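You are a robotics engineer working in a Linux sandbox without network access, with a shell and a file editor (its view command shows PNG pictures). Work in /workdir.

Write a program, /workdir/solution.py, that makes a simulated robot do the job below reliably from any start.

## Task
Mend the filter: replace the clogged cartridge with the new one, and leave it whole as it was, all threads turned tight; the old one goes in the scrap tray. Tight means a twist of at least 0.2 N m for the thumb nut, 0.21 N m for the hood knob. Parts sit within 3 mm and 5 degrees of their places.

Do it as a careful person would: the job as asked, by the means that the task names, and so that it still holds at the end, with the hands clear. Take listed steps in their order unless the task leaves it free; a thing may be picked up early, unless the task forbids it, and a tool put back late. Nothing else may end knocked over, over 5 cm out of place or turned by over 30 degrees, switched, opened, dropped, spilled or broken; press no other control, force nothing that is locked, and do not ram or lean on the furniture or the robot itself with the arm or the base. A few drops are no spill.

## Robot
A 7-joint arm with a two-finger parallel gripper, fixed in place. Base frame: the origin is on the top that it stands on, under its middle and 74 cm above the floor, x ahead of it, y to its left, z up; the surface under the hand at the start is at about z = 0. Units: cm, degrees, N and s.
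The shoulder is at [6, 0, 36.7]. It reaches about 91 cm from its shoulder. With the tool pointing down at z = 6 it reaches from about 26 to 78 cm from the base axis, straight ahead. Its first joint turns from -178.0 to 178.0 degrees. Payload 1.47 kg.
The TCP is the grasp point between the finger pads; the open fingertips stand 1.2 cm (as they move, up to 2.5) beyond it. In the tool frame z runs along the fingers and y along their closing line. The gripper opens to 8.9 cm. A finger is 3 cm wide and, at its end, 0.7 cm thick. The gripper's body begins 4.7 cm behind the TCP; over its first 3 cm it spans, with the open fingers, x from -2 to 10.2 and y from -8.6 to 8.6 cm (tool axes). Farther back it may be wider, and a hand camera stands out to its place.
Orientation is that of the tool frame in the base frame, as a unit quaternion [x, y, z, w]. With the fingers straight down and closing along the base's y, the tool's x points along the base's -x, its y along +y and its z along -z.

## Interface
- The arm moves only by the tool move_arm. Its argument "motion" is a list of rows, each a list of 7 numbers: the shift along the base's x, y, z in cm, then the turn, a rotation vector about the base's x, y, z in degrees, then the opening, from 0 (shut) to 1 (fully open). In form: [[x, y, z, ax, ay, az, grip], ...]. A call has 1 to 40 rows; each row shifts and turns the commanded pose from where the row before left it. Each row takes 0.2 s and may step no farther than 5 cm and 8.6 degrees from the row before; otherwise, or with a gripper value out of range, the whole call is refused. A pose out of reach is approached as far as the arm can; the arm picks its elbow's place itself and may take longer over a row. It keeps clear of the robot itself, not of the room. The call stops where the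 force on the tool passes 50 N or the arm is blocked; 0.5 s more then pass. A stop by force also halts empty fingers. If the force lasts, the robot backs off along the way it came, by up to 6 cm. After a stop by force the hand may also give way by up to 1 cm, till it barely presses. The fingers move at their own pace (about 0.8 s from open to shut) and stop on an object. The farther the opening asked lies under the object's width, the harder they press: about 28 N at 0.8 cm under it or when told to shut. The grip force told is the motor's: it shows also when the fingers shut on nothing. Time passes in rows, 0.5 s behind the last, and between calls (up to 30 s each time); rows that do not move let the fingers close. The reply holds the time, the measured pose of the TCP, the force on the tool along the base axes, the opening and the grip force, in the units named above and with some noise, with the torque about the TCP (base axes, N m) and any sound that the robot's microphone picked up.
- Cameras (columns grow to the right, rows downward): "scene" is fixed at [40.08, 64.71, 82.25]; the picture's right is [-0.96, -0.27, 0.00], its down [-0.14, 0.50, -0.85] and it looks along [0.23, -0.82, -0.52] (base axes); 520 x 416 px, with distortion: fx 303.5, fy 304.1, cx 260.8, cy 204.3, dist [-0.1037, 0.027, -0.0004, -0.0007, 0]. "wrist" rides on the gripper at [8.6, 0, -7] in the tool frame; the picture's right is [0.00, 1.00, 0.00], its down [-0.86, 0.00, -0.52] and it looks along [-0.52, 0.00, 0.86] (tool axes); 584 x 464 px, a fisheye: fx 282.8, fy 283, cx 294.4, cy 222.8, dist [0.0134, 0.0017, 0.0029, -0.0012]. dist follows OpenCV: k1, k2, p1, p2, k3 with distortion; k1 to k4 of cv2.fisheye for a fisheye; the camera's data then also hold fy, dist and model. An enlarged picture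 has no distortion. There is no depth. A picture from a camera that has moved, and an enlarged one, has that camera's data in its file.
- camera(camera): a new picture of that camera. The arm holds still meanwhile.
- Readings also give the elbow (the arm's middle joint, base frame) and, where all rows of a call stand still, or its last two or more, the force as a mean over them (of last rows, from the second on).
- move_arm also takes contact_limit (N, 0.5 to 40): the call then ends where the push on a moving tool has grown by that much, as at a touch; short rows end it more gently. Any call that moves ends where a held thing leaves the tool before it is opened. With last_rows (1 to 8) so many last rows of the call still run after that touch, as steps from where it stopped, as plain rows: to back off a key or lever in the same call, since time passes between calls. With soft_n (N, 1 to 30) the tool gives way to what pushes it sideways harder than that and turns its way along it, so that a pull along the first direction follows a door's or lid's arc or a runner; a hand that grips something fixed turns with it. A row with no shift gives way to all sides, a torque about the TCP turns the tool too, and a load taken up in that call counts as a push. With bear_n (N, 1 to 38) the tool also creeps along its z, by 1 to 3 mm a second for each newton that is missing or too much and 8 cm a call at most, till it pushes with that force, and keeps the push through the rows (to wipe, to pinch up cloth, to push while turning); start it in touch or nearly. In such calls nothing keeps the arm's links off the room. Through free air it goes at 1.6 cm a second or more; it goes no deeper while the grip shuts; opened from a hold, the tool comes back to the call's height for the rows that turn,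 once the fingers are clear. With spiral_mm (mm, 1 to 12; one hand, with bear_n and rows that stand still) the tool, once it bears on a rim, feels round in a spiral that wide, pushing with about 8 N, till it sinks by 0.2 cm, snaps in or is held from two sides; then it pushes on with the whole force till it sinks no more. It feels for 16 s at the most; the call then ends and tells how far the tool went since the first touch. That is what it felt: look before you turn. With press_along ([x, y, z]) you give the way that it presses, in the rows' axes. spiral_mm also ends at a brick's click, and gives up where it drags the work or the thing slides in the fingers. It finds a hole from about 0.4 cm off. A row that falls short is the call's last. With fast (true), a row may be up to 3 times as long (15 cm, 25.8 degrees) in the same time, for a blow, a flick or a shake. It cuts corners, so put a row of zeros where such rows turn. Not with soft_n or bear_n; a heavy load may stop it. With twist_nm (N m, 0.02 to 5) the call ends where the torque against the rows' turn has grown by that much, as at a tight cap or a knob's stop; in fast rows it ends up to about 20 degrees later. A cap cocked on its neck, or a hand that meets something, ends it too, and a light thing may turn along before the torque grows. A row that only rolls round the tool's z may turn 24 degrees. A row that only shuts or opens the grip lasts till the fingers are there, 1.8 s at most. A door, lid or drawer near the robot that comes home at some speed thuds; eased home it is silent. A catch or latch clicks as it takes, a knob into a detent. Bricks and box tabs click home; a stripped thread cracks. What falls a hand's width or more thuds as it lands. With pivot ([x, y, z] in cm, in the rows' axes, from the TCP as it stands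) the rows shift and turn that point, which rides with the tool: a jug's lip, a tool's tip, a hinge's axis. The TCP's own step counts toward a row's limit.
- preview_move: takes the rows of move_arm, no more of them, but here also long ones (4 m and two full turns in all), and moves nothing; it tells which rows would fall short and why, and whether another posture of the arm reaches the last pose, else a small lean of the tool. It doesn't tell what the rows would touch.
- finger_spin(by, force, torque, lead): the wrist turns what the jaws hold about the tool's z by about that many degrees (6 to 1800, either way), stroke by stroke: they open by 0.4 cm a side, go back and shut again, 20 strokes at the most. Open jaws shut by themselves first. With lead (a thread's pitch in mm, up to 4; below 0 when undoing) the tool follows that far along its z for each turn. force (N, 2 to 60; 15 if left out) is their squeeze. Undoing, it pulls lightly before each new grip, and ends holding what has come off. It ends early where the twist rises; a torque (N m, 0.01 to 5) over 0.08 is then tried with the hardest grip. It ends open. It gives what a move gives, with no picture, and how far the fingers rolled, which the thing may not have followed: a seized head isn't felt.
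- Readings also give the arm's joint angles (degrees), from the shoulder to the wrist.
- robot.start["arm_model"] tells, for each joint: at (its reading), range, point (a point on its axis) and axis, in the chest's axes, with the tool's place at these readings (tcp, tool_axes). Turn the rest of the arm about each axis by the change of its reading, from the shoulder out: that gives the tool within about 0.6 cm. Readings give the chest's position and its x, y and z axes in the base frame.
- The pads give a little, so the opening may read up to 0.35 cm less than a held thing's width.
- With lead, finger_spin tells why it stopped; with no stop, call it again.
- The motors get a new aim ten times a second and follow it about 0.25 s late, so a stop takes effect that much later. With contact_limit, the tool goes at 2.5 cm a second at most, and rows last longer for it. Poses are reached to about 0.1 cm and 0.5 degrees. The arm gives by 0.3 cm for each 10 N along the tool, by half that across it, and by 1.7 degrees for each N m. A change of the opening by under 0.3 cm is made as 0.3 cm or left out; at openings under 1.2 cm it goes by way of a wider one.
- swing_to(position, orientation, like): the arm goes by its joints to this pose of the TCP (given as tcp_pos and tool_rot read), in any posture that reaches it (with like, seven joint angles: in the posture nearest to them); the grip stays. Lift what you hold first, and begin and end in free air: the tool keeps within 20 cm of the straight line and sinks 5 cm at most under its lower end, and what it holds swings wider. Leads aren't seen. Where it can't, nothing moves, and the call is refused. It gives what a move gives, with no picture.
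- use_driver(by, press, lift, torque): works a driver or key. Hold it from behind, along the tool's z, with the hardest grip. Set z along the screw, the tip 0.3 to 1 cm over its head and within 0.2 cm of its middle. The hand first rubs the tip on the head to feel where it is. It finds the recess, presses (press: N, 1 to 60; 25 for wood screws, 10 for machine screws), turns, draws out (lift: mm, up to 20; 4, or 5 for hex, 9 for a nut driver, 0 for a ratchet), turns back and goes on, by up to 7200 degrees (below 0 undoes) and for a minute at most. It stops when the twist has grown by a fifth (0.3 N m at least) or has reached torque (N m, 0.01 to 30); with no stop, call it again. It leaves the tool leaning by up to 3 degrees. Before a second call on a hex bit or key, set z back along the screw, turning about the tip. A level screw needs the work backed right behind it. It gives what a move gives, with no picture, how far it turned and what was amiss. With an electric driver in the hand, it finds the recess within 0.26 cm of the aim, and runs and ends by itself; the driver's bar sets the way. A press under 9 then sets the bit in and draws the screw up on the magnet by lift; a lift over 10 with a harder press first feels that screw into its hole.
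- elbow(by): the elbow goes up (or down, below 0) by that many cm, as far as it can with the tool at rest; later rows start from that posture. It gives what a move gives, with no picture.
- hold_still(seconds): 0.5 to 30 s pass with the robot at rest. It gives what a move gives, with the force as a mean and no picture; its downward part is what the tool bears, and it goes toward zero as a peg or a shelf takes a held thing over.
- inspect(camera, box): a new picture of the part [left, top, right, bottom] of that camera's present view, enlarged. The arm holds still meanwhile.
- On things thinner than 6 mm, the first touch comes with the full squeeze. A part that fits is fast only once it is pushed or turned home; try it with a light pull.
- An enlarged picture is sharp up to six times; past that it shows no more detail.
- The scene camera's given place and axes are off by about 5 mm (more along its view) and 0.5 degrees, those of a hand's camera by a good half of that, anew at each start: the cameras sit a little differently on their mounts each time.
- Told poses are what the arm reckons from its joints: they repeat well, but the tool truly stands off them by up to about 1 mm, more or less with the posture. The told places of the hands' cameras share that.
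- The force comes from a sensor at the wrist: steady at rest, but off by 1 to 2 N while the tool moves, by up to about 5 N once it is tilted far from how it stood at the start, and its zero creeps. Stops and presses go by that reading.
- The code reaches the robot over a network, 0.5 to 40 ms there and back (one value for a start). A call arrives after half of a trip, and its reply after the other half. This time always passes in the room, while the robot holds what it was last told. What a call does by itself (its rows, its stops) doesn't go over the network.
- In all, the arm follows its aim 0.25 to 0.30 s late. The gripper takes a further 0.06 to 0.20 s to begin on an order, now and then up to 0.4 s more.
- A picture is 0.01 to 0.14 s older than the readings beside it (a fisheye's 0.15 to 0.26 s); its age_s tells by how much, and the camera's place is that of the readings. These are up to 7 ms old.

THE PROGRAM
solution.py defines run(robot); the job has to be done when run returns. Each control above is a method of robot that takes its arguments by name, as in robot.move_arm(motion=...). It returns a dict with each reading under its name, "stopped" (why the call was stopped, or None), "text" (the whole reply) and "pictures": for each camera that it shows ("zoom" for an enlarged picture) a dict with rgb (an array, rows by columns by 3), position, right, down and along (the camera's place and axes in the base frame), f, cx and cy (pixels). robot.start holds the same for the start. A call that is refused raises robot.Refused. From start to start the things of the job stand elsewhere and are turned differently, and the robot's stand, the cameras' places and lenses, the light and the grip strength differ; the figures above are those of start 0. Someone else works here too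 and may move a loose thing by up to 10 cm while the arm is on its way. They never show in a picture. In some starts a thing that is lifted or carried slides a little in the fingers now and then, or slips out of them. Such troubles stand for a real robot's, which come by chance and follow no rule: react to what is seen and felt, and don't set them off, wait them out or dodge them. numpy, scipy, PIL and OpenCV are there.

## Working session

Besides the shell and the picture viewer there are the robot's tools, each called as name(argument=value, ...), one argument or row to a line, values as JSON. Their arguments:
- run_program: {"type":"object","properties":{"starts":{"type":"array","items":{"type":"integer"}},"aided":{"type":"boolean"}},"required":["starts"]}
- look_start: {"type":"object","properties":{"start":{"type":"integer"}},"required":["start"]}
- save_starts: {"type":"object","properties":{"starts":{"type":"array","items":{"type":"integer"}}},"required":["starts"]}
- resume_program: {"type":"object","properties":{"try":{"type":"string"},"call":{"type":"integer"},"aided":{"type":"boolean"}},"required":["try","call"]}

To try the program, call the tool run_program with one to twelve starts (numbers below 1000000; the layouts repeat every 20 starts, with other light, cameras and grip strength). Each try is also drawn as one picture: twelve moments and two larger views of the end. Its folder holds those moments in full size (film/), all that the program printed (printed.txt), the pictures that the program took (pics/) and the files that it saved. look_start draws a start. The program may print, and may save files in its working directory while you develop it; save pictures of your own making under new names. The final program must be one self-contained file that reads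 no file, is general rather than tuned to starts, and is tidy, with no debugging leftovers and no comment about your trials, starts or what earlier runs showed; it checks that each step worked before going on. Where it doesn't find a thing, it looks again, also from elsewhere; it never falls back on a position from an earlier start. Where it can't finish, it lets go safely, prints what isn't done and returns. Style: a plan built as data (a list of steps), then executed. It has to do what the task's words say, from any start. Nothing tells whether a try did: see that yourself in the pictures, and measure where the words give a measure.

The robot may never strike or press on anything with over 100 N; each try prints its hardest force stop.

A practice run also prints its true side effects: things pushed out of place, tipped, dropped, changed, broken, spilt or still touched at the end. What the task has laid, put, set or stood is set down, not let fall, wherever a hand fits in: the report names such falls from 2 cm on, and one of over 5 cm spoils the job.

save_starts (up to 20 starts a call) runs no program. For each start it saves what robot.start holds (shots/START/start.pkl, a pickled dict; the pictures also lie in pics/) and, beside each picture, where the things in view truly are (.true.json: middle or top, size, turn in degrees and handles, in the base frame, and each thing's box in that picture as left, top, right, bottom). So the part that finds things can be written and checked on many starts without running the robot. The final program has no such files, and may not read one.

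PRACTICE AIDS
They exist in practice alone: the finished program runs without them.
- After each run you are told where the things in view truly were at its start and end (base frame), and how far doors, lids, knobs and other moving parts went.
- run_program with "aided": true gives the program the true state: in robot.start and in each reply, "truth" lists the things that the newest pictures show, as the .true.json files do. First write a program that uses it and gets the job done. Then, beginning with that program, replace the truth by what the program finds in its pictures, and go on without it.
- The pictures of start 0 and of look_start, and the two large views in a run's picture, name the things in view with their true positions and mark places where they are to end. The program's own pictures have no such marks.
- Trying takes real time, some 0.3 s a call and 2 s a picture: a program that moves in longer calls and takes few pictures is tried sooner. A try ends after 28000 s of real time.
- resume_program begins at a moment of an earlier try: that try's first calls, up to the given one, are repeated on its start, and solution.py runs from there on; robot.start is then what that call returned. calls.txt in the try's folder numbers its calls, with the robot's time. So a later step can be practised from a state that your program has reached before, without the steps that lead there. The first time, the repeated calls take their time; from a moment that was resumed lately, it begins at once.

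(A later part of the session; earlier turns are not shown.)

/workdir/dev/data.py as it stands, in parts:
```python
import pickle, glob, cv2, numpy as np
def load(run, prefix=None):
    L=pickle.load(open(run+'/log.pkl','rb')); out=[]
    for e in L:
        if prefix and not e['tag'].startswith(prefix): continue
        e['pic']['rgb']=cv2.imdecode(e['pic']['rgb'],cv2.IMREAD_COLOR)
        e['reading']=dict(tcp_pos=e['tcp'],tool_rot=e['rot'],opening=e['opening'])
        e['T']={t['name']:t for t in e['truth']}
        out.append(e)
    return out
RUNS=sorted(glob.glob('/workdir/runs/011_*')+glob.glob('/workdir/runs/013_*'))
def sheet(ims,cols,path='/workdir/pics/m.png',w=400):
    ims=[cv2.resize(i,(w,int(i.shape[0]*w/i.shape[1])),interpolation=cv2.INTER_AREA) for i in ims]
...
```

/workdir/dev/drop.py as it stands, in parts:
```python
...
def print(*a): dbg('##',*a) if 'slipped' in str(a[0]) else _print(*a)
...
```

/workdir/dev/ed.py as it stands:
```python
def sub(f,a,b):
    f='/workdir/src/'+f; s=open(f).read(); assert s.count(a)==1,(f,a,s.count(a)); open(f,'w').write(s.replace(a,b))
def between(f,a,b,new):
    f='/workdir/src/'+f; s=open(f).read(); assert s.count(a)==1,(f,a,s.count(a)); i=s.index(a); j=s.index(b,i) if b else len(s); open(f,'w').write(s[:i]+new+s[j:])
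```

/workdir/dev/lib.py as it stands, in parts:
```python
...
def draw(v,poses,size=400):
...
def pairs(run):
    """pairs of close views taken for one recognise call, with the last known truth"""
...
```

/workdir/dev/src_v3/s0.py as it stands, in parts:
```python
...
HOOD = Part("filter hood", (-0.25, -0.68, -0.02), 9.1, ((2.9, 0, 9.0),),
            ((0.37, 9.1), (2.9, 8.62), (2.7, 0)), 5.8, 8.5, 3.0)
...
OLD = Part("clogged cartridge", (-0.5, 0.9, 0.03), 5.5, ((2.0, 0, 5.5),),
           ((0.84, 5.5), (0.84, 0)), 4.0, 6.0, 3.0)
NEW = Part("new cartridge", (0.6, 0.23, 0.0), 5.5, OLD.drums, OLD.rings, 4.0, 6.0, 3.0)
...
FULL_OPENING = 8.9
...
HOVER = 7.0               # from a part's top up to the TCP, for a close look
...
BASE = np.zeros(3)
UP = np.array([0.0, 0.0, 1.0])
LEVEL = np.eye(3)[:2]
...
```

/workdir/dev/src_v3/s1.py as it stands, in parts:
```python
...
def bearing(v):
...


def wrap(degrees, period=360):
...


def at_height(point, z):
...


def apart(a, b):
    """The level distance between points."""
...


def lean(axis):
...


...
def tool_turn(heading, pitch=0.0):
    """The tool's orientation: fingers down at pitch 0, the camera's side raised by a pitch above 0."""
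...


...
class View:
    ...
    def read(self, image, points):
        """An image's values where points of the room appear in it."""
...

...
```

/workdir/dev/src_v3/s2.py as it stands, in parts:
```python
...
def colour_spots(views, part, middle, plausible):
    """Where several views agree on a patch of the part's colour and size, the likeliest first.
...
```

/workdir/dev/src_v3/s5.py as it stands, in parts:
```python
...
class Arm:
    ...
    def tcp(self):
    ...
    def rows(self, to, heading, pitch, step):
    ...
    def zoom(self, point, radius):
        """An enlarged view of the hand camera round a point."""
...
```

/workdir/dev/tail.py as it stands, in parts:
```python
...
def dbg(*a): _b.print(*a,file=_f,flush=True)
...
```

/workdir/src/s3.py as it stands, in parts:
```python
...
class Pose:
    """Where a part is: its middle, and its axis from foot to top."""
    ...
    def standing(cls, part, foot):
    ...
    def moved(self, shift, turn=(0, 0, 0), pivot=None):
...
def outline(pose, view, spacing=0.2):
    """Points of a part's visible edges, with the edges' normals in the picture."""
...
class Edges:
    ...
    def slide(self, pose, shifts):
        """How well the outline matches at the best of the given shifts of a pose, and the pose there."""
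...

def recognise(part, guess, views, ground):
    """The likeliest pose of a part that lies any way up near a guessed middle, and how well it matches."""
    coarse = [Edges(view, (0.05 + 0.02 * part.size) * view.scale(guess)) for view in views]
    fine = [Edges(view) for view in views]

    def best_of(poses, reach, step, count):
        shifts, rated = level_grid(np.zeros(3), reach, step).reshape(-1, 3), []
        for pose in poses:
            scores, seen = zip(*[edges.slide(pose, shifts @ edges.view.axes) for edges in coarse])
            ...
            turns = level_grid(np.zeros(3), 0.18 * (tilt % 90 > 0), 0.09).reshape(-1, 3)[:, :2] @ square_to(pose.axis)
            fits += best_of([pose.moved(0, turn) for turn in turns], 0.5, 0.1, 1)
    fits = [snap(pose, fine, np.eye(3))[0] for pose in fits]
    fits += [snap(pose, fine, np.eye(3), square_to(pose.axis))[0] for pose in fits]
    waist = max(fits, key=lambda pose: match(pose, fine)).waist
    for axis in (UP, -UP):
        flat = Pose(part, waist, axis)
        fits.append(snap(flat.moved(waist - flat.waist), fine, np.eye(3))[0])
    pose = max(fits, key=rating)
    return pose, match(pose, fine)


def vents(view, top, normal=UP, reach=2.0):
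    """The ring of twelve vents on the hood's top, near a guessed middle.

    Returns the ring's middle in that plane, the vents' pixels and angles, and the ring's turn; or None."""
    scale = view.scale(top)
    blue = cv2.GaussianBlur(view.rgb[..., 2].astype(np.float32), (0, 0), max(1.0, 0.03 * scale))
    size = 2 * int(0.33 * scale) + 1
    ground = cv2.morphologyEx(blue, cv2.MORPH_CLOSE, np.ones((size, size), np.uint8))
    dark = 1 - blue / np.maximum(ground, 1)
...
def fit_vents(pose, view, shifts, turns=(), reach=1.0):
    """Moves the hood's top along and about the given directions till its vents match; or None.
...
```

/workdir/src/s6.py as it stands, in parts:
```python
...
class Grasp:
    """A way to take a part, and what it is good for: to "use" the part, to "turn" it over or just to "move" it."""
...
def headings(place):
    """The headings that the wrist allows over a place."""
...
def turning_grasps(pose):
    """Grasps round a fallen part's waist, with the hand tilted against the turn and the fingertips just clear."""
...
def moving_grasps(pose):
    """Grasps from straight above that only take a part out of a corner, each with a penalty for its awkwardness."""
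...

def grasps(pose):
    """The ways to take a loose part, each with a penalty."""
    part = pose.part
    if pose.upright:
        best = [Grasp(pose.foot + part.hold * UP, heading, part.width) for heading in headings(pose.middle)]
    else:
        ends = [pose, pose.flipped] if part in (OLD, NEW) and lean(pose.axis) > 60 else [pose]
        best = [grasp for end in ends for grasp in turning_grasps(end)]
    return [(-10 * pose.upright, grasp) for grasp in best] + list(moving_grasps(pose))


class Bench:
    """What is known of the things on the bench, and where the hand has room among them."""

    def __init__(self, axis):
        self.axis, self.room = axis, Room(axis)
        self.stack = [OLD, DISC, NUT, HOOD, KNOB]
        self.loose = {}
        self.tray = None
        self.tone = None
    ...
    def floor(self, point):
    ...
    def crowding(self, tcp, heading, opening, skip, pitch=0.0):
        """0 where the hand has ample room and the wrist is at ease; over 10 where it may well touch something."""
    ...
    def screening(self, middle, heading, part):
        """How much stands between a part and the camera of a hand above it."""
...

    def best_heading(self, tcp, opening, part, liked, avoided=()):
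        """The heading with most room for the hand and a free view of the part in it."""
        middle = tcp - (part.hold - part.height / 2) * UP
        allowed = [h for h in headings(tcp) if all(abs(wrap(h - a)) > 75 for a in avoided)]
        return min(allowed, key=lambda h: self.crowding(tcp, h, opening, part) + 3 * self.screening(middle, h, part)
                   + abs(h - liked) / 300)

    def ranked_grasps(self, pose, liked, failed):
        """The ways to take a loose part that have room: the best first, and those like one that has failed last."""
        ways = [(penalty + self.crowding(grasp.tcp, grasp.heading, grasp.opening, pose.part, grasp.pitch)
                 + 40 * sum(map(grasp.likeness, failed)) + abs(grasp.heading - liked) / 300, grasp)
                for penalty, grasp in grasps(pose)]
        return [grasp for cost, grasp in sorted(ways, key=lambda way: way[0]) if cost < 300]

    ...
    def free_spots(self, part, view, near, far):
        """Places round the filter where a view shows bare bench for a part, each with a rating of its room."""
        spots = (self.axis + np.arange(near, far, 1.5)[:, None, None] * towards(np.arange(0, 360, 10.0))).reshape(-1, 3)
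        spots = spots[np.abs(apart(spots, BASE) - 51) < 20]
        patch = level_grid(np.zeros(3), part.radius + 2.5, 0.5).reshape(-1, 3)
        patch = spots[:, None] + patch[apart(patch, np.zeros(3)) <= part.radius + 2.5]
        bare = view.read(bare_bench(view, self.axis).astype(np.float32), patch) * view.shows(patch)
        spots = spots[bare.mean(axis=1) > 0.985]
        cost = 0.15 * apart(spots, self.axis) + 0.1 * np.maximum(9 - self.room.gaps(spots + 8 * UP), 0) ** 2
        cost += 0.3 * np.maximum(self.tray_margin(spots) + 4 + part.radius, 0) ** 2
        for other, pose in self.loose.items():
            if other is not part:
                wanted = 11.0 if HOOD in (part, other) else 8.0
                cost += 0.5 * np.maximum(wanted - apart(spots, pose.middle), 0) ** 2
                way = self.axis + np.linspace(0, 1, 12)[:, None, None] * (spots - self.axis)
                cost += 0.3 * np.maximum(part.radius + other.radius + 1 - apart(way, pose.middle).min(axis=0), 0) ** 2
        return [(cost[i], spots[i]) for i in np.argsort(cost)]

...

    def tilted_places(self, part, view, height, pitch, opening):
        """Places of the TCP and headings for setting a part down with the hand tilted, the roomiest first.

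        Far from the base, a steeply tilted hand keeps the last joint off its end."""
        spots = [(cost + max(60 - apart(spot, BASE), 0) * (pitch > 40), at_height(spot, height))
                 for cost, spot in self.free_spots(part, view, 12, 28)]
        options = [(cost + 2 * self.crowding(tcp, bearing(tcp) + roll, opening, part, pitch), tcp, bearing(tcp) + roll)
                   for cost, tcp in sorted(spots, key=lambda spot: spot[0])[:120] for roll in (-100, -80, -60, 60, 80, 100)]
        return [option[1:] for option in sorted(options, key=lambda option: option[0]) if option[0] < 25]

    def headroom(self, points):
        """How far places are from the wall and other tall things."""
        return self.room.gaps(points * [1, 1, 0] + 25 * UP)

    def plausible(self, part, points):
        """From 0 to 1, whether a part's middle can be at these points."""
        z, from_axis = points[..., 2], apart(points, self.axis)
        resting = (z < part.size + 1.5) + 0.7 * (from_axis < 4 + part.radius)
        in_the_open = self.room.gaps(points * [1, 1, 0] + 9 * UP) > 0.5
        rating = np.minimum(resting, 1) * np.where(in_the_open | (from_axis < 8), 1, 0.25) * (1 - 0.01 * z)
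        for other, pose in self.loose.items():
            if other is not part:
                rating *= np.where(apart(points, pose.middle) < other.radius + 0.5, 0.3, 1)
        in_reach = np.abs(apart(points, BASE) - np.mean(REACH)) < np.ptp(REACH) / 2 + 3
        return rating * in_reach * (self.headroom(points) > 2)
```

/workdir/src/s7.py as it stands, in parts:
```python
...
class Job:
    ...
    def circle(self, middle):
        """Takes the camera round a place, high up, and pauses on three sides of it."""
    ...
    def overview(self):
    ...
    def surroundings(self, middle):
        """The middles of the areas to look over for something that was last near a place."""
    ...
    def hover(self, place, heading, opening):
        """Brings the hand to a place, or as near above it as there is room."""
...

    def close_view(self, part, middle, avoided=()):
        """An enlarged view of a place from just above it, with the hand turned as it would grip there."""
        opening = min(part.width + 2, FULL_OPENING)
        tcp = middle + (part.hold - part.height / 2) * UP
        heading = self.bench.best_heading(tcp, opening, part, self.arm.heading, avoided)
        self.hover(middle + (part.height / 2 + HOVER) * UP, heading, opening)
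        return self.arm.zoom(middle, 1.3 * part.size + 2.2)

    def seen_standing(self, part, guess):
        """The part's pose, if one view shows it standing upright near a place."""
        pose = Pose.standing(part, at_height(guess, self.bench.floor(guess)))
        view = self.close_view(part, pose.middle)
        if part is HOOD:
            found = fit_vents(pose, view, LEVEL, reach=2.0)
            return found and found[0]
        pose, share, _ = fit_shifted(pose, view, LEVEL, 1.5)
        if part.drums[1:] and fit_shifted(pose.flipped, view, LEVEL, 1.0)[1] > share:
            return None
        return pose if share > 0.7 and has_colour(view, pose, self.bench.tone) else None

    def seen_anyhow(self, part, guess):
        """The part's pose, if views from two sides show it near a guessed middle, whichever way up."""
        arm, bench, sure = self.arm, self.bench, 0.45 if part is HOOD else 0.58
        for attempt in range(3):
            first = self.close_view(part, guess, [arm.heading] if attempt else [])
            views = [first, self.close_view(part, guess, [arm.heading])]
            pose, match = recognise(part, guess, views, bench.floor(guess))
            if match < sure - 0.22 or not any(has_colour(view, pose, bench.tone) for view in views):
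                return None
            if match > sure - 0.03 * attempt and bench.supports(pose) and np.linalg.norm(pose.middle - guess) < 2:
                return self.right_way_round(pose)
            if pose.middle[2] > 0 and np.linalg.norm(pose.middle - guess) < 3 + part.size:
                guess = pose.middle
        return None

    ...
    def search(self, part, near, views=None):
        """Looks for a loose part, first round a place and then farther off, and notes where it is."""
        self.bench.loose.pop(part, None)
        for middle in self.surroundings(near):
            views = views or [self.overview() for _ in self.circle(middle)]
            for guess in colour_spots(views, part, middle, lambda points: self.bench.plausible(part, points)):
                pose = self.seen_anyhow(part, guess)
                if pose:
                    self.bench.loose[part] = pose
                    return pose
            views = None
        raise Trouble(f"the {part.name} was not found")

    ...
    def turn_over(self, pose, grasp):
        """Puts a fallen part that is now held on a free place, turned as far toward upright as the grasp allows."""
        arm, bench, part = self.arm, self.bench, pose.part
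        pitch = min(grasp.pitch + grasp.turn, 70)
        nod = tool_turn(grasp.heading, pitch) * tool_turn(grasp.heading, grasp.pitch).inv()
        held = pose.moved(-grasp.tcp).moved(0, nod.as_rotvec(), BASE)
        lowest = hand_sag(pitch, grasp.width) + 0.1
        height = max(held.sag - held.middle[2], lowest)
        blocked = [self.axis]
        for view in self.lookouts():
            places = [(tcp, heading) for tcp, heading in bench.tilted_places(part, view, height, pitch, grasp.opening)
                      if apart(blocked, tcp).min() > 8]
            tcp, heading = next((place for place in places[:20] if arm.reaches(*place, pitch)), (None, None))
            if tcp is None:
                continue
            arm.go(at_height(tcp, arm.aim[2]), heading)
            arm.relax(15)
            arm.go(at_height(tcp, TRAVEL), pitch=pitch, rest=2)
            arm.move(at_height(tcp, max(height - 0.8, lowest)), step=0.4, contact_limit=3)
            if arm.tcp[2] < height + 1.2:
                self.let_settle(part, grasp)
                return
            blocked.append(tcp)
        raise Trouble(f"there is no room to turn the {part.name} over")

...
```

```bash
cd /workdir; for s in 33 34 35 36 37 38 39; do echo "== $s"; awk '/@@ drop/{p=($0~/nut|knob/); n=$3" "$4} p' runs/033_start$s/dbg.txt | grep -E "@@|> turn_over|TRUTH (thumb|hood k)|> let_settle" | sed -e 's/^ *//' | awk '/turn_over/{print; getline; if($0~/let_settle/){getline; print "      ",$0} else print "      ?",$0} /@@/{print}' | cut -c1-150; done | head -120
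```

```text
== 33
@@ drop thumb nut
> turn_over mb nut@[ 43.56 -10.84  -0.04] lean 10/71 grasp [ 43.8 -10.2   2.5] h71 w2.6 p-0 turn10
      ? TRUTH thumb nut [50.9, 2.5, 28.2] yaw -159.0 tilt 180
> turn_over mb nut@[44.68 22.47  1.31] lean 179/48 grasp [44.8 22.8  2.8] h67 w2.6 p-9 turn79
      ? TRUTH thumb nut [51.1, 3.0, 27.8] yaw 56.0 tilt 171
> turn_over mb nut@[70.52 -5.36  1.22] lean 90/-83 grasp [70.6 -6.1  2.6] h5 w1.5 p0 turn0
      ? TRUTH thumb nut [51.1, 3.0, 28.6] yaw -175.0 tilt 90
> turn_over mb nut@[41.21 -4.91  1.36] lean 91/-17 grasp [43.2 -5.5  3.1] h-17 w2.6 p-21 turn91
      ? TRUTH thumb nut [50.4, 3.2, 27.9] yaw -127.0 tilt 69
@@ ok thumb nut 518
@@ drop hood knob
> turn_over d knob@[55.67 -3.74  1.86] lean 178/-139 grasp [55.8 -4.   2.7] h-44 w3.2 p-8 turn78
      ? TRUTH hood knob [51.1, 3.0, 28.1] yaw 71.0 tilt 172
> turn_over d knob@[69.43  5.47  1.48] lean 90/-73 grasp [70.   3.4  2.9] h-73 w3.2 p-20 turn90
      ? TRUTH hood knob [50.8, 3.6, 28.4] yaw 23.0 tilt 70
@@ ok hood knob 300
== 34
@@ drop thumb nut
> turn_over mb nut@[ 39.17 -21.45   1.31] lean 90/42 grasp [ 40.7 -20.1   3. ] h42 w2.6 p-20 turn90
      ? TRUTH thumb nut [45.5, -7.5, 27.9] yaw 169.0 tilt 70
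@@ ok thumb nut 290
@@ drop hood knob
@@ ok hood knob 193
== 35
@@ drop thumb nut
> turn_over mb nut@[66.57 -6.1   1.19] lean 90/116 grasp [66.2 -5.5  2.6] h-75 w2.7 p0 turn0
      ? TRUTH thumb nut [56.1, -2.0, 28.8] yaw -153.0 tilt 90
> turn_over mb nut@[65.02  4.88  1.26] lean 89/135 grasp [64.5  5.4  2.6] h-45 w2.6 p0 turn0
      ? TRUTH thumb nut [56.0, -2.0, 28.7] yaw -135.0 tilt 90
> turn_over mb nut@[65.62  5.23  1.29] lean 89/125 grasp [64.5  6.9  3. ] h125 w2.6 p-19 turn89
      ? TRUTH thumb nut [56.0, -2.7, 28.0] yaw 165.0 tilt 72
@@ ok thumb nut 367
@@ drop hood knob
> turn_over d knob@[61.57  3.89  1.86] lean 180/0 grasp [61.9  4.   2.8] h24 w3.2 p-10 turn80
      ? TRUTH hood knob [55.9, -2.0, 28.1] yaw -147.0 tilt 170
> turn_over d knob@[ 64.34 -12.84   1.5 ] lean 90/-111 grasp [ 64.  -13.7   2.7] h-22 w1.9 p0 turn0
      ? TRUTH hood knob [56.1, -1.9, 28.8] yaw 157.0 tilt 90
> turn_over d knob@[68.81 -1.36  1.53] lean 90/-152 grasp [68.  -1.8  2.7] h28 w3.2 p0 turn0
      ? TRUTH hood knob [56.0, -1.9, 28.8] yaw 118.0 tilt 90
> turn_over d knob@[68.38 -2.68  1.45] lean 89/118 grasp [67.4 -0.8  2.9] h118 w3.2 p-19 turn89
      ? TRUTH hood knob [56.0, -2.7, 28.4] yaw 46.0 tilt 71
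@@ ok hood knob 437
== 36
@@ drop thumb nut
@@ ok thumb nut 120
@@ drop hood knob
> turn_over d knob@[58.19 -5.12  1.51] lean 90/-49 grasp [59.6 -6.8  2.9] h-49 w3.2 p-20 turn90
      ? TRUTH hood knob [45.5, -6.5, 28.4] yaw -80.0 tilt 70
> turn_over d knob@[63.56 17.99  1.81] lean 180/0 grasp [63.9 18.2  2.8] h36 w3.2 p-10 turn80
      ? TRUTH hood knob [45.9, -7.0, 28.1] yaw 132.0 tilt 170
> turn_over d knob@[ 59.49 -19.34   1.51] lean 90/-78 grasp [ 59.7 -20.3   2.7] h11 w1.9 p0 turn0
      ? TRUTH hood knob [46.0, -7.0, 28.9] yaw 12.0 tilt 90
> turn_over d knob@[ 58.04 -10.62   1.49] lean 90/-161 grasp [ 57.1 -10.9   2.7] h19 w3.2 p0 turn0
      ? TRUTH hood knob [46.0, -7.0, 29.0] yaw -71.0 tilt 90
> turn_over d knob@[58.   -9.99  1.49] lean 88/110 grasp [57.3 -8.   2.9] h110 w3.2 p-18 turn88
      ? TRUTH hood knob [45.9, -7.6, 28.5] yaw 176.0 tilt 72
@@ ok hood knob 564
== 37
@@ drop thumb nut
> turn_over mb nut@[76.6  18.36  1.37] lean 180/0 grasp [76.4 18.   2.8] h-127 w2.6 p-10 turn80
      ? TRUTH thumb nut [51.0, -7.0, 27.8] yaw 28.0 tilt 170
> turn_over mb nut@[60.25  2.31  1.24] lean 90/-58 grasp [60.6  1.7  2.6] h122 w2.6 p0 turn0
      ? TRUTH thumb nut [51.0, -7.1, 28.7] yaw -8.0 tilt 90
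> turn_over mb nut@[57.28  3.93  1.19] lean 89/-116 grasp [57.   3.3  2.6] h63 w2.6 p0 turn0
      ? TRUTH thumb nut [51.0, -7.1, 28.7] yaw -27.0 tilt 90
> turn_over mb nut@[57.24  3.91  1.18] lean 89/-116 grasp [56.9  3.3  2.6] h63 w2.6 p0 turn0
      ? TRUTH thumb nut [51.0, -7.1, 28.7] yaw -27.0 tilt 90
> turn_over mb nut@[57.31  4.    1.15] lean 89/-116 grasp [57.   3.4  2.5] h63 w2.6 p0 turn0
      ? TRUTH thumb nut [51.0, -7.1, 28.7] yaw -27.0 tilt 90
> turn_over mb nut@[57.28  3.87  1.15] lean 89/-116 grasp [57.   3.2  2.5] h63 w2.6 p0 turn0
      ? TRUTH thumb nut [51.0, -7.1, 28.8] yaw -27.0 tilt 90
> turn_over mb nut@[57.25  3.94  1.11] lean 89/-116 grasp [56.9  3.3  2.5] h63 w2.6 p0 turn0
      ? TRUTH thumb nut [51.1, -7.0, 28.7] yaw -27.0 tilt 90
> turn_over mb nut@[57.3   3.99  1.17] lean 89/-116 grasp [57.   3.4  2.6] h63 w2.6 p0 turn0
      ? TRUTH thumb nut [51.0, -7.1, 28.7] yaw -27.0 tilt 90
> turn_over mb nut@[57.05  4.13  1.18] lean 89/-116 grasp [56.7  3.5  2.6] h64 w2.6 p0 turn0
      ? TRUTH thumb nut [51.0, -7.0, 28.6] yaw -27.0 tilt 90
> turn_over mb nut@[57.35  3.89  1.21] lean 89/-116 grasp [57.   3.3  2.6] h63 w2.6 p0 turn0
      ? TRUTH thumb nut [51.0, -7.0, 28.7] yaw -27.0 tilt 90
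@@ FAILED thumb nut the thumb nut was not found
@@ drop hood knob
> turn_over d knob@[45.88  2.05  1.85] lean 180/0 grasp [46.2  1.9  2.8] h-17 w3.2 p-10 turn80
      ? TRUTH hood knob [50.9, -7.0, 28.1] yaw 150.0 tilt 170
> turn_over d knob@[68.33  2.29  1.53] lean 90/-59 grasp [69.4  0.5  2.9] h-59 w3.2 p-20 turn90
      ? TRUTH hood knob [50.6, -6.5, 28.3] yaw -21.0 tilt 70
@@ ok hood knob 278
== 38
@@ drop thumb nut
@@ ok thumb nut 129
@@ drop hood knob
> turn_over d knob@[58.73 -2.97  1.87] lean 180/0 grasp [59.1 -2.8  2.8] h27 w3.2 p-10 turn80
      ? TRUTH thumb nut [69.0, -4.2, 0.7] yaw 38.0 tilt 0
> turn_over d knob@[55.54 10.97  1.53] lean 90/69 grasp [55.9 11.9  2.7] h-108 w3.2 p0 turn0
      ? TRUTH hood knob [56.0, -17.0, 29.0] yaw 159.0 tilt 90
> turn_over d knob@[54.49 -4.35  1.39] lean 89/-126 grasp [53.2 -6.1  2.8] h-126 w3.2 p-19 turn89
      ? TRUTH hood knob [56.2, -16.3, 28.4] yaw 39.0 tilt 71
@@ ok hood knob 379
== 39
@@ drop thumb nut
> turn_over mb nut@[ 34.03 -20.71   1.21] lean 89/-98 grasp [ 34.  -22.4   2.6] h-82 w2.7 p0 turn0
      ? TRUTH thumb nut [46.0, -16.0, 28.7] yaw 172.0 tilt 90
> turn_over mb nut@[ 35.97 -28.27   1.24] lean 91/8 grasp [ 38. -28.   3.] h8 w2.6 p-21 turn91
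      ? TRUTH thumb nut [45.2, -17.1, 28.0] yaw 4.0 tilt 70
@@ ok thumb nut 466
@@ drop hood knob
> turn_over d knob@[ 49.22 -35.77   1.97] lean 178/-59 grasp [ 49.5 -35.7   2.8] h14 w3.2 p-8 turn78
      ? TRUTH hood knob [45.9, -17.0, 28.1] yaw 27.0 tilt 172
> turn_over d knob@[ 60.52 -25.76   1.55] lean 90/-83 grasp [ 60.6 -26.7   2.8] h6 w1.9 p0 turn0
      ? TRUTH hood knob [45.9, -17.1, 28.9] yaw 3.0 tilt 91
> turn_over d knob@[ 58.94 -14.62   1.52] lean 89/-165 grasp [ 58.  -14.9   2.7] h16 w3.2 p0 turn0
      ? TRUTH hood knob [46.0, -17.0, 29.0] yaw -75.0 tilt 90
> turn_over d knob@[ 57.36 -15.96   1.54] lean 89/105 grasp [ 56.8 -13.9   3. ] h105 w3.2 p-19 turn89
      ? TRUTH hood knob [45.8, -17.6, 28.4] yaw 177.0 tilt 71
@@ ok hood knob 906
```

```bash
cd /workdir; cat > dev/c2.py <<'EOF'
exec(open('dev/lib.py').read())
import sys
run,name=sys.argv[1:3]; rows=[]
for i,(part,guess,V,T,tone) in enumerate(pairs(run)):
    if name in part.name and T and np.linalg.norm(np.array(T['centre'])-guess)<float(sys.argv[3]) and apart(guess,[float(sys.argv[4]),float(sys.argv[5]),0])<3:
        p,m=recognise(part,guess,V,0.0); print(i,guess,p.middle.round(2),lean(p.axis),m,T['centre'],[v.tcp.round(1) for v in V])
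        rows.append(np.vstack([draw(v,[p],400) for v in V]))
        if len(rows)==3: break
cv2.imwrite('/tmp/a.png',np.hstack(rows)[...,::-1])
EOF
python3 dev/c2.py 033_start32 knob 2.5 55.5 4.1
```

```text
3 [55.93  4.06  1.95] [55.53  4.13  0.96] 0.0 0.32061291228061356 [55.5, 4.1, 1.0] [array([55.9,  4.1,  9.9]), array([56. ,  4. ,  9.9])]
8 [56.19706347  3.49997862  0.95      ] [55.53  4.18  0.84] 0.0 0.3481208958348851 [55.5, 4.1, 1.0] [array([56.2,  3.5,  8.9]), array([56.2,  3.5, 12.8])]
15 [55.9749663   3.80305947  1.95      ] [55.78  2.51  3.81] 51.725427422829206 0.16873735286451236 [55.5, 4.1, 1.0] [array([56. ,  3.8,  9.9]), array([56. ,  3.9,  9.9])]
```

View /tmp/a.png

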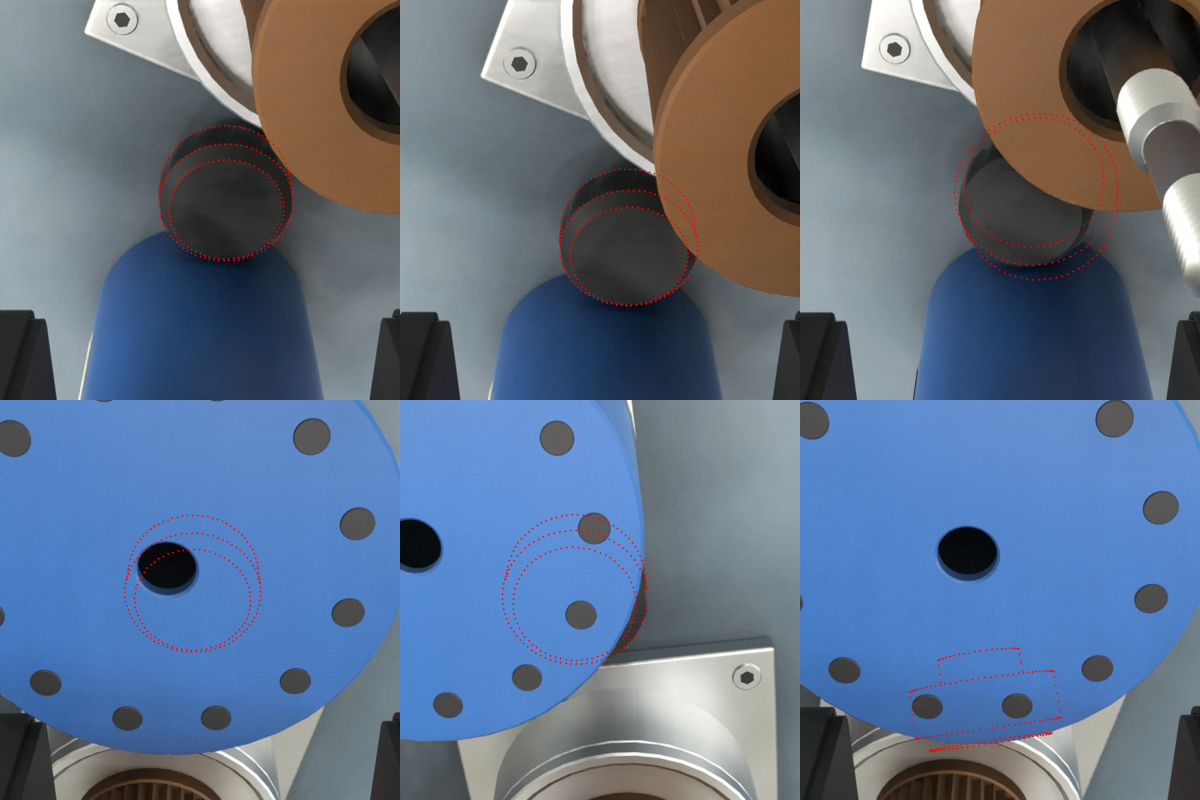

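```bash
cd /workdir; awk '/@@ drop clamp/,/@@ FAILED clamp/' runs/033_start35/dbg.txt | grep -E "colour_spots|search" | cut -c1-150; awk '/@@ drop new/,/@@ FAILED new/' runs/033_start37/dbg.txt | grep -v "hover\|close_view" | cut -c1-170 | tail -22
```

```text
  > search clamp disc [59.61 -5.33 20.96]
    = colour_spots ([58.61  0.17  0.7 ], [69.61 18.67  2.7 ], [58.61 -3.83  0.7 ])
    = colour_spots ([58.15  0.08  0.7 ], [71.65 15.08  1.7 ], [ 30.65 -10.42   2.7 ])
    = colour_spots ([58.46  0.41  0.7 ], [69.46 18.41  2.7 ], [ 43.96 -13.09   2.7 ])
    = colour_spots ([53.98  0.77  0.7 ], [ 52.48 -14.73   1.7 ], [57.48  1.27  0.7 ])
< choose_parking ([47.38  2.83  0.  ], -6.58)
> fetch new cartridge -8.81
  > locate new cartridge
    > seen_anyhow new cartridge [ 39.32 -31.68   1.87]
          . 1060 t1804 [50.94, -7.06, 33.61] h-9 p0.1 F [0.7, -1.5, -1.0] Tz 0.0 o 5.96 0.0 
          . 1061 t1807 [39.34, -31.7, 33.54] h71 p0.2 F [0.9, -1.5, -1.0] Tz 0.01 o 5.96 0.1 
          . 1062 t1808 [39.35, -31.66, 33.57] h71 p0.2 F [0.7, -1.3, -0.8] Tz 0.02 o 5.96 0.0 
          . 1063 t1809 [39.35, -31.66, 33.56] h71 p0.2 F [0.7, -1.3, -0.8] Tz 0.01 o 5.96 0.1 
        . 1064 inspect
          . 1065 t1810 [39.38, -31.64, 33.52] h-9 p0.0 F [0.6, -1.3, -0.8] Tz 0.01 o 5.96 0.1 
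          . 1066 t1812 [39.39, -31.61, 33.52] h-9 p0.0 F [0.8, -1.4, -0.9] Tz 0.02 o 5.96 0.0 
          . 1067 t1813 [39.33, -31.72, 33.61] h-9 p0.0 F [0.7, -1.4, -0.8] Tz 0.01 o 5.96 0.0 
          . 1068 t1814 [39.33, -31.72, 33.6] h-9 p0.0 F [0.7, -1.3, -0.8] Tz 0.02 o 5.96 0.1 
        . 1069 inspect
      = recognise (tridge@[ 36.59 -31.44   1.76] lean 90/-5, 0.81)
      = has_colour True
      > right_way_round tridge@[ 36.59 -31.44   1.76] lean 90/-5
      < right_way_round tridge@[ 42.06 -31.93   1.75] lean 90/175
    < seen_anyhow tridge@[ 42.06 -31.93   1.75] lean 90/175
  < locate tridge@[ 42.06 -31.93   1.75] lean 90/175
## FAILED new cartridge the new cartridge could not be picked up upright
@@ FAILED new cartridge the new cartridge could not be picked up upright
```

View /workdir/runs/033_start37/film.png

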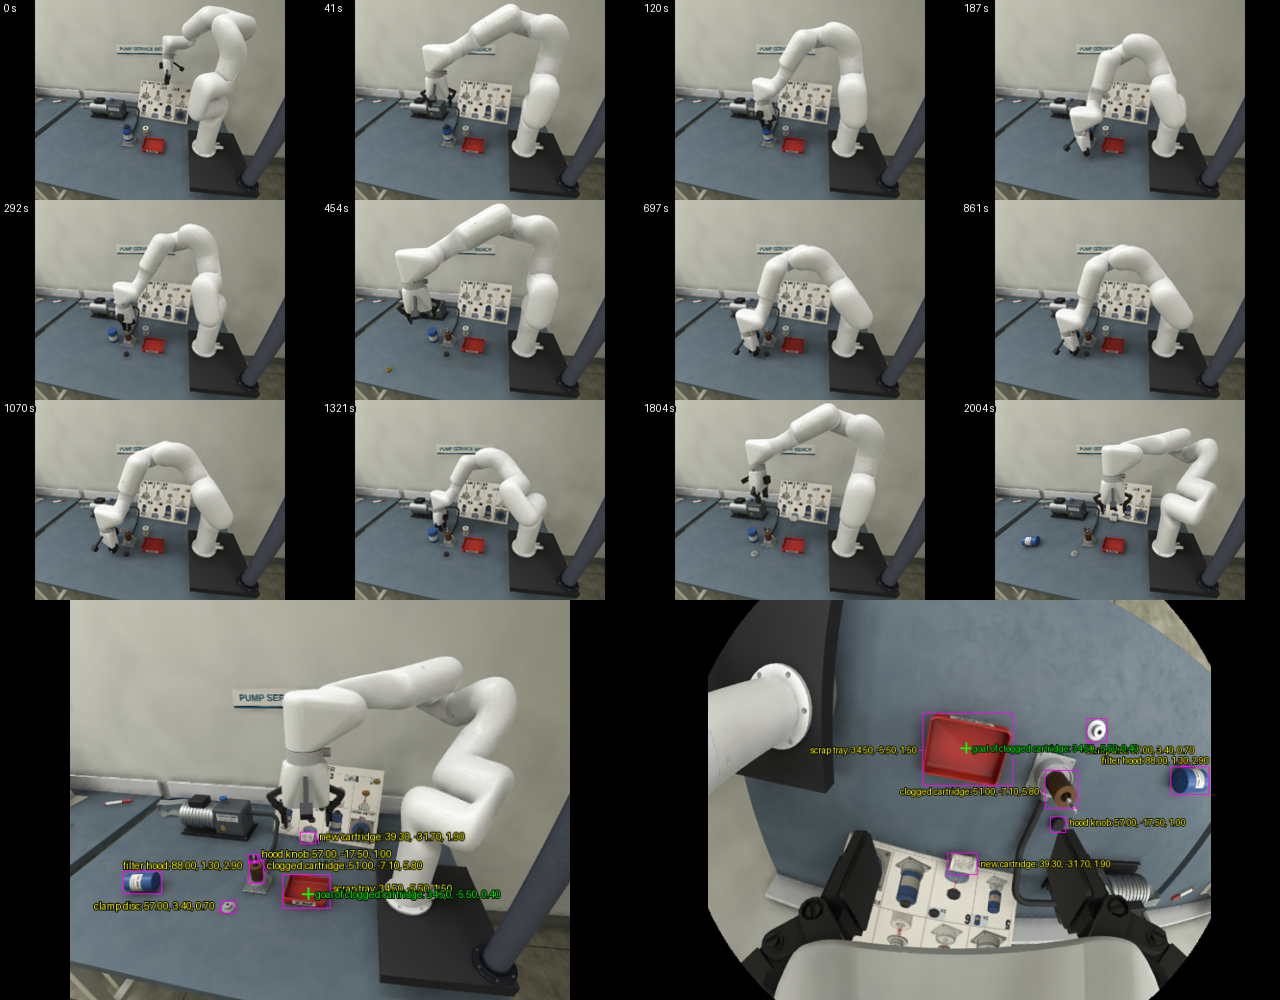

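```bash
cd /workdir; cat > dev/ns.py <<'EOF'
import sys,re,glob
for d in sorted(glob.glob('/workdir/runs/*_start*')):
    if sys.argv[1:] and d.split('/')[-1][:3] not in sys.argv[1:]: continue
    try: L=[l.strip() for l in open(d+'/dbg.txt')]
    except: continue
    drop=False
    for i,l in enumerate(L):
        if l.startswith('@@ drop'): drop=True
        if 'left the tool' in l or (not drop and 'slipped' in l and not any('left the tool' in x for x in L[i-4:i])):
            step=[x for x in L[:i] if x.startswith('## Done')][-1][9:]
            prev=[x for x in L[:i] if x.startswith('. ') and ' F ' in x][-1]
            name=next((re.search(r'The (.*) slipped',x)[1] for x in L[i:i+8] if 'slipped' in x),'?')
            T=next((x for x in L[i:i+80] if x.startswith('TRUTH '+name)),'')
            print(d.split('/')[-1],name,'| after',step[:22],'|',re.search(r't\d+ \[.*?\]',prev)[0],'->',(re.search(r't\d+ \[.*?\]',l) or [''])[0],'|',T[len(name)+7:])
EOF
python3 dev/ns.py
```

```text
018_start4 clamp disc | after put on the new cartrid | t486 [37.02, -16.5, 2.98] -> t488 [36.91, -16.44, 17.03] | [35.9, -3.8, 0.7] yaw 25.0 tilt 0
024_start18 hood knob | after find the scrap tray an | t166 [58.01, -5.17, 17.02] -> t172 [58.13, -5.19, 4.53] | [58.1, -5.8, 1.0] yaw -40.0 tilt 0
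024_start18 clamp disc | after put on the new cartrid | t504 [49.04, -28.7, 17.03] -> t506 [55.88, -17.0, 17.09] | [56.0, -17.0, 9.2] yaw 177.0 tilt 0
024_start18 thumb nut | after put on the clamp disc | t531 [49.12, -5.37, 2.81] -> t532 [49.1, -5.3, 15.55] | [49.8, 0.2, 0.7] yaw 106.0 tilt 180
024_start6 filter hood | after tighten the thumb nut | t686 [45.91, -17.01, 19.11] ->  | 
028_start0 thumb nut | after take off the hood | t341 [46.03, -11.96, 14.27] -> t342 [46.01, -11.99, 16.34] | [46.0, -12.0, 11.3] yaw -31.0 tilt 0
028_start0 filter hood | after take off the clamp dis | t2186 [56.37, -20.78, 20.96] -> t2188 [56.33, -20.76, 20.99] | [67.4, -14.1, 2.9] yaw 38.0 tilt 90
028_start5 new cartridge | after take off the clamp dis | t1040 [42.5, -2.18, 20.14] -> t1042 [42.55, -2.14, 15.02] | [38.6, -2.2, 2.8] yaw 104.0 tilt 0
028_start8 filter hood | after take off the clamp dis | t2084 [42.11, -17.23, 22.48] -> t2086 [42.24, -17.24, 18.93] | [40.7, -13.5, 4.6] yaw -123.0 tilt 0
029_start29 filter hood | after tighten the thumb nut | t632 [55.38, -19.79, 8.47] -> t634 [55.32, -19.77, 22.43] | [55.3, -19.9, 4.6] yaw 175.0 tilt 0
029_start31 thumb nut | after take off the hood | t353 [41.86, -5.61, 16.9] -> t357 [41.9, -5.63, 9.83] | [42.1, -5.5, 0.7] yaw -70.0 tilt 0
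029_start31 filter hood | after tighten the thumb nut | t678 [53.88, -25.93, 8.4] -> t680 [53.8, -25.85, 20.73] | [50.5, -22.7, 5.2] yaw -174.0 tilt 47
030_start32 filter hood | after take off the clamp dis | t2667 [53.94, 9.88, 8.35] -> t2668 [53.95, 9.87, 22.48] | [53.9, 10.2, 4.6] yaw -173.0 tilt 0
030_start37 filter hood | after take off the clamp dis | t3286 [62.46, -4.12, 3.79] -> t3288 [62.36, -4.18, 18.05] | [58.7, -11.4, 2.9] yaw 20.0 tilt 90
032_start42 thumb nut | after take off the hood | t389 [48.69, 12.26, 16.97] -> t394 [48.71, 12.28, 5.44] | [48.7, 12.2, 0.7] yaw -72.0 tilt 0
033_start34 thumb nut | after take off the clamp dis | t633 [68.3, -12.65, 2.78] -> t635 [68.24, -12.55, 15.43] | [70.6, -11.4, 0.7] yaw 72.0 tilt 0
033_start34 new cartridge | after take off the clamp dis | t1049 [56.12, -15.04, 20.04] -> t1050 [53.81, -11.47, 20.02] | [55.2, -9.9, 2.8] yaw -163.0 tilt 0
033_start34 filter hood | after take off the clamp dis | t1439 [59.82, -10.09, 8.45] -> t1440 [59.82, -10.06, 22.38] | [59.0, -11.2, 4.6] yaw -48.0 tilt 0
033_start36 ? | after take off the clamp dis | t646 [41.84, -13.93, 2.47] -> t649 [42.03, -13.94, 2.86] | 
033_start36 hood knob | after take off the clamp dis | t856 [65.48, -6.92, 20.97] -> t858 [65.47, -6.89, 17.43] | [63.7, 17.9, 1.0] yaw 132.0 tilt 180
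033_start37 thumb nut | after take off the clamp dis | t1211 [56.96, 3.35, 21.01] -> t1214 [56.98, 3.36, 15.09] | [91.3, 32.3, -73.3] yaw 20.0 tilt 0
```

```bash
cd /workdir; cat > /tmp/e.py <<'EOF'
exec(open('dev/ed.py').read())
between('s6.py','    def best_heading(self','    def ranked_grasps','''    def best_heading(self, tcp, opening, part, liked):
        """The heading with most room for the hand and a free view of the part in it."""
        middle = tcp - (part.hold - part.height / 2) * UP
        return min(headings(tcp), key=lambda h: self.crowding(tcp, h, opening, part) + abs(h - liked) / 300
                   + 3 * self.screening(middle, h, part))

    def viewing_heading(self, middle, part, liked, avoided):
        """The heading with the freest view of a part from above, well apart from the avoided ones."""
        above = middle + (part.height / 2 + HOVER) * UP
        allowed = [h for h in headings(middle) if all(abs(wrap(h - other)) > 65 for other in avoided)]
        return min(allowed, key=lambda h: min(self.crowding(above, h, FULL_OPENING, None), 20) + abs(h - liked) / 300
                   + 3 * self.screening(middle, h, part))

    def cramp(self, grasp, part):
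        return self.crowding(grasp.tcp, grasp.heading, grasp.opening, part, grasp.pitch)

''')
sub('s6.py','''        ways = [(penalty + self.crowding(grasp.tcp, grasp.heading, grasp.opening, pose.part, grasp.pitch)
                 + 40 * sum(map(grasp.likeness, failed)) + abs(grasp.heading - liked) / 300, grasp)
                for penalty, grasp in grasps(pose)]
''','''        ways = [(penalty + self.cramp(grasp, pose.part) + 40 * sum(map(grasp.likeness, failed))
                 + abs(grasp.heading - liked) / 300, grasp) for penalty, grasp in grasps(pose)]
''')
between('s6.py','    def tilted_places(self','    def headroom','''    def tilted_places(self, held, view, height, pitch, opening):
        """Places of the TCP and headings for setting down a part that is held askew, the roomiest first.

        held is its pose from the TCP at heading 0. A part that will not stand yet needs room for the next grasp.
        Far from the base, a steeply tilted hand keeps the last joint off its end."""
        part, options = held.part, []
        spots = [(cost + max(60 - apart(spot, BASE), 0) * (pitch > 40), at_height(spot, height))
                 for cost, spot in self.free_spots(part, view, 12, 28)]
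        for cost, tcp in sorted(spots, key=lambda spot: spot[0])[:120]:
            for heading in bearing(tcp) + np.array([-100, -80, -60, 60, 80, 100] + [-30, 0, 30] * (pitch < 20)):
                hand = 2 * self.crowding(tcp, heading, opening, part, pitch)
                if cost + hand < 25:
                    left = held.moved(tcp, np.radians(heading) * UP, BASE)
                    then = [self.cramp(grasp, part) for grasp in righting_grasps(left)] if lean(left.axis) > 45 else [0]
                    options.append((cost + hand + 2 * min(then + [20]), tcp, heading))
        return [option[1:] for option in sorted(options, key=lambda option: option[0])]

''')
between('s6.py','def grasps(pose):','class Bench','''def righting_grasps(pose):
    """The turning grasps toward either end that a part can stand on."""
    ends = [pose, pose.flipped] if pose.part in (OLD, NEW) and lean(pose.axis) > 60 else [pose]
    return [grasp for end in ends for grasp in turning_grasps(end)]


def grasps(pose):
    """The ways to take a loose part, each with a penalty."""
    part = pose.part
    if pose.upright:
        best = [(-10, Grasp(pose.foot + part.hold * UP, heading, part.width)) for heading in headings(pose.middle)]
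    else:
        best = [(0, grasp) for grasp in righting_grasps(pose)]
    return best + list(moving_grasps(pose))


''')
sub('s6.py','''    def plausible(self, part, points):
        """From 0 to 1, whether a part's middle can be at these points."""
''','''    def plausible(self, part, points, tried):
        """From 0 to 1, whether a part's middle can be at these points; less so where it was looked for in vain."""
''')
sub('s6.py','''        for other, pose in self.loose.items():
            if other is not part:
                rating *= np.where(apart(points, pose.middle) < other.radius + 0.5, 0.3, 1)
''','''        taken = [(pose.middle, other.radius + 0.5) for other, pose in self.loose.items() if other is not part]
        for middle, radius in taken + [(guess, 2.5) for guess in tried]:
            rating *= np.where(apart(points, middle) < radius, 0.3, 1)
''')
between('s7.py','    def close_view(self','        if part is HOOD:\n            found = fit_vents(pose, view, LEVEL','''    def close_view(self, part, middle, heading):
        """An enlarged view of a place from just above it."""
        self.hover(middle + (part.height / 2 + HOVER) * UP, heading, min(part.width + 2, FULL_OPENING))
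        return self.arm.zoom(middle, 1.3 * part.size + 2.2)

    def seen_standing(self, part, guess):
        """The part's pose, if it is seen standing near a place with the hand turned as it would grip there."""
        pose = Pose.standing(part, at_height(guess, self.bench.floor(guess)))
        heading = self.bench.best_heading(pose.foot + part.hold * UP, part.width + 1.6, part, self.arm.heading)
        view = self.close_view(part, pose.middle, heading)
''')
sub('s7.py','''            first = self.close_view(part, guess, [arm.heading] if attempt else [])
            views = [first, self.close_view(part, guess, [arm.heading])]
''','''            views = []
            for anew in (attempt, True):
                heading = bench.viewing_heading(guess, part, arm.heading, [arm.heading] if anew else [])
                views.append(self.close_view(part, guess, heading))
''')
sub('s7.py','''        self.bench.loose.pop(part, None)
        for middle in self.surroundings(near):
            views = views or [self.overview() for _ in self.circle(middle)]
            for guess in colour_spots(views, part, middle, lambda points: self.bench.plausible(part, points)):
                pose = self.seen_anyhow(part, guess)
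                if pose:
                    self.bench.loose[part] = pose
                    return pose
''','''        bench, tried = self.bench, []
        bench.loose.pop(part, None)
        for middle in self.surroundings(near):
            views = views or [self.overview() for _ in self.circle(middle)]
            for guess in colour_spots(views, part, middle, lambda points: bench.plausible(part, points, tried)):
                pose = self.seen_anyhow(part, guess)
                if pose:
                    bench.loose[part] = pose
                    return pose
                tried.append(guess)
''')
sub('s7.py','''        nod = tool_turn(grasp.heading, pitch) * tool_turn(grasp.heading, grasp.pitch).inv()
''','''        nod = tool_turn(0, pitch) * tool_turn(grasp.heading, grasp.pitch).inv()
''')
sub('s7.py','bench.tilted_places(part, view, height','bench.tilted_places(held, view, height')
EOF
python3 /tmp/e.py; dev/mk.sh; grep -n "best_heading\|close_view" src/*.py; awk '/@@ drop thumb/,/@@ ok thumb/' runs/033_start33/dbg.txt | grep -v "hover\|close_view\|^ *\. " | cut -c1-150 | sed -n 12,50p
```

```text
src/s6.py:138:    def best_heading(self, tcp, opening, part, liked):
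src/s6.py:188:            heading = self.best_heading(tcp, opening, part, liked)
src/s7.py:144:    def close_view(self, part, middle, heading):
src/s7.py:152:        heading = self.bench.best_heading(pose.foot + part.hold * UP, part.width + 1.6, part, self.arm.heading)
src/s7.py:153:        view = self.close_view(part, pose.middle, heading)
src/s7.py:169:                views.append(self.close_view(part, guess, heading))
src/s7.py:437:                heading = bench.best_heading(spot + part.hold * UP, part.width + 1.6, part, arm.heading)
> recover thumb nut
## The thumb nut slipped out of the fingers; looking for it.
  > search thumb nut [41.24  0.17 20.98]
       TRUTH thumb nut [43.6, -10.6, 0.7] yaw -159.0 tilt 180
    = colour_spots ([ 43.74 -10.33   0.7 ])
    > seen_anyhow thumb nut [ 43.74 -10.33   0.7 ]
      = recognise (mb nut@[ 43.65 -10.6   -0.23] lean 0/0, 0.96)
      = has_colour True
      > right_way_round mb nut@[ 43.65 -10.6   -0.23] lean 0/0
      < right_way_round mb nut@[ 43.65 -10.6   -0.23] lean 0/0
    < seen_anyhow mb nut@[ 43.65 -10.6   -0.23] lean 0/0
  < search mb nut@[ 43.65 -10.6   -0.23] lean 0/0
> choose_parking thumb nut
  = parking ([44.31 -5.12  0.  ], -6.60)
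< choose_parking ([44.31 -5.12  0.  ], -6.60)
> fetch thumb nut -73.29
  > locate thumb nut
    > seen_standing thumb nut [ 43.65 -10.6    0.47]
      = fit_shifted (mb nut@[ 43.64 -10.6    0.  ] lean 0/0, 0.65, 88)
      = fit_shifted (mb nut@[ 43.63 -10.64   1.4 ] lean 180/0, 0.81, 131)
    > seen_anyhow thumb nut [ 43.65 -10.6    0.47]
      = recognise (mb nut@[ 43.56 -10.84  -0.04] lean 10/71, 0.93)
      = has_colour True
      > right_way_round mb nut@[ 43.56 -10.84  -0.04] lean 10/71
      < right_way_round mb nut@[ 43.56 -10.84  -0.04] lean 10/71
    < seen_anyhow mb nut@[ 43.56 -10.84  -0.04] lean 10/71
  < locate mb nut@[ 43.56 -10.84  -0.04] lean 10/71
  > reach_for thumb nut grasp [ 43.8 -10.2   2.5] h71 w2.6 p-0 turn10
  < reach_for True
  > turn_over mb nut@[ 43.56 -10.84  -0.04] lean 10/71 grasp [ 43.8 -10.2   2.5] h71 w2.6 p-0 turn10
       TRUTH thumb nut [50.9, 2.5, 28.2] yaw -159.0 tilt 180
    > let_settle thumb nut grasp [ 43.8 -10.2   2.5] h71 w2.6 p-0 turn10
  > locate thumb nut
    > seen_standing thumb nut [40.55 15.33  0.7 ]
      = fit_shifted (mb nut@[40.55 15.51  0.  ] lean 0/0, 0.71, 88)
      = fit_shifted (mb nut@[40.44 15.64  1.4 ] lean 180/0, 0.97, 131)
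    > seen_anyhow thumb nut [40.55 15.33  0.7 ]
      = recognise (mb nut@[40.42 15.66  1.35] lean 179/2, 0.76)
      = has_colour True
```

```bash
cd /workdir; cat > dev/c3.py <<'EOF'
exec(open('dev/lib.py').read())
import sys,re
from multiprocessing import Pool
cv2.setNumThreads(1)
src=open('src/s3.py').read(); src=src[src.index('def recognise'):src.index('def vents')]
src=src[:src.index('    pose = max(fits, key=rating)')]+'''    return [dict(mid=p.middle,axis=p.axis,fine=[e.slide(p,np.zeros((1,3)))[0] for e in fine],coarse=[e.slide(p,np.zeros((1,3)))[0] for e in coarse],n=[len(outline(p,v,0.3)[0]) for v in views],low=p.middle[2]-p.sag) for p in fits]
'''
exec(src)
def one(run):
    out=[];seen=[]
    for i,(part,guess,V,T,tone) in enumerate(pairs(run)):
        if not T or np.linalg.norm(np.array(T['centre'])-guess)>2.2 or not part.drums[1:]: continue
        key=(part.name,tuple(T['centre']))
        if seen.count(key)>=2: continue
        seen.append(key)
        out.append(dict(run=run,i=i,part=part.name,T=T,fits=recognise(part,guess,V,0.0)))
    return out
R=sum(Pool(2).map(one,sys.argv[1:],1),[]); pickle.dump(R,open('dev/cands.pkl','wb')); print(len(R))
EOF
time python3 dev/c3.py $(cd runs; ls -d 030_* 033_*)
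```

```text
148
real	7m23.247s
user	14m16.970s
sys	0m2.210s
```

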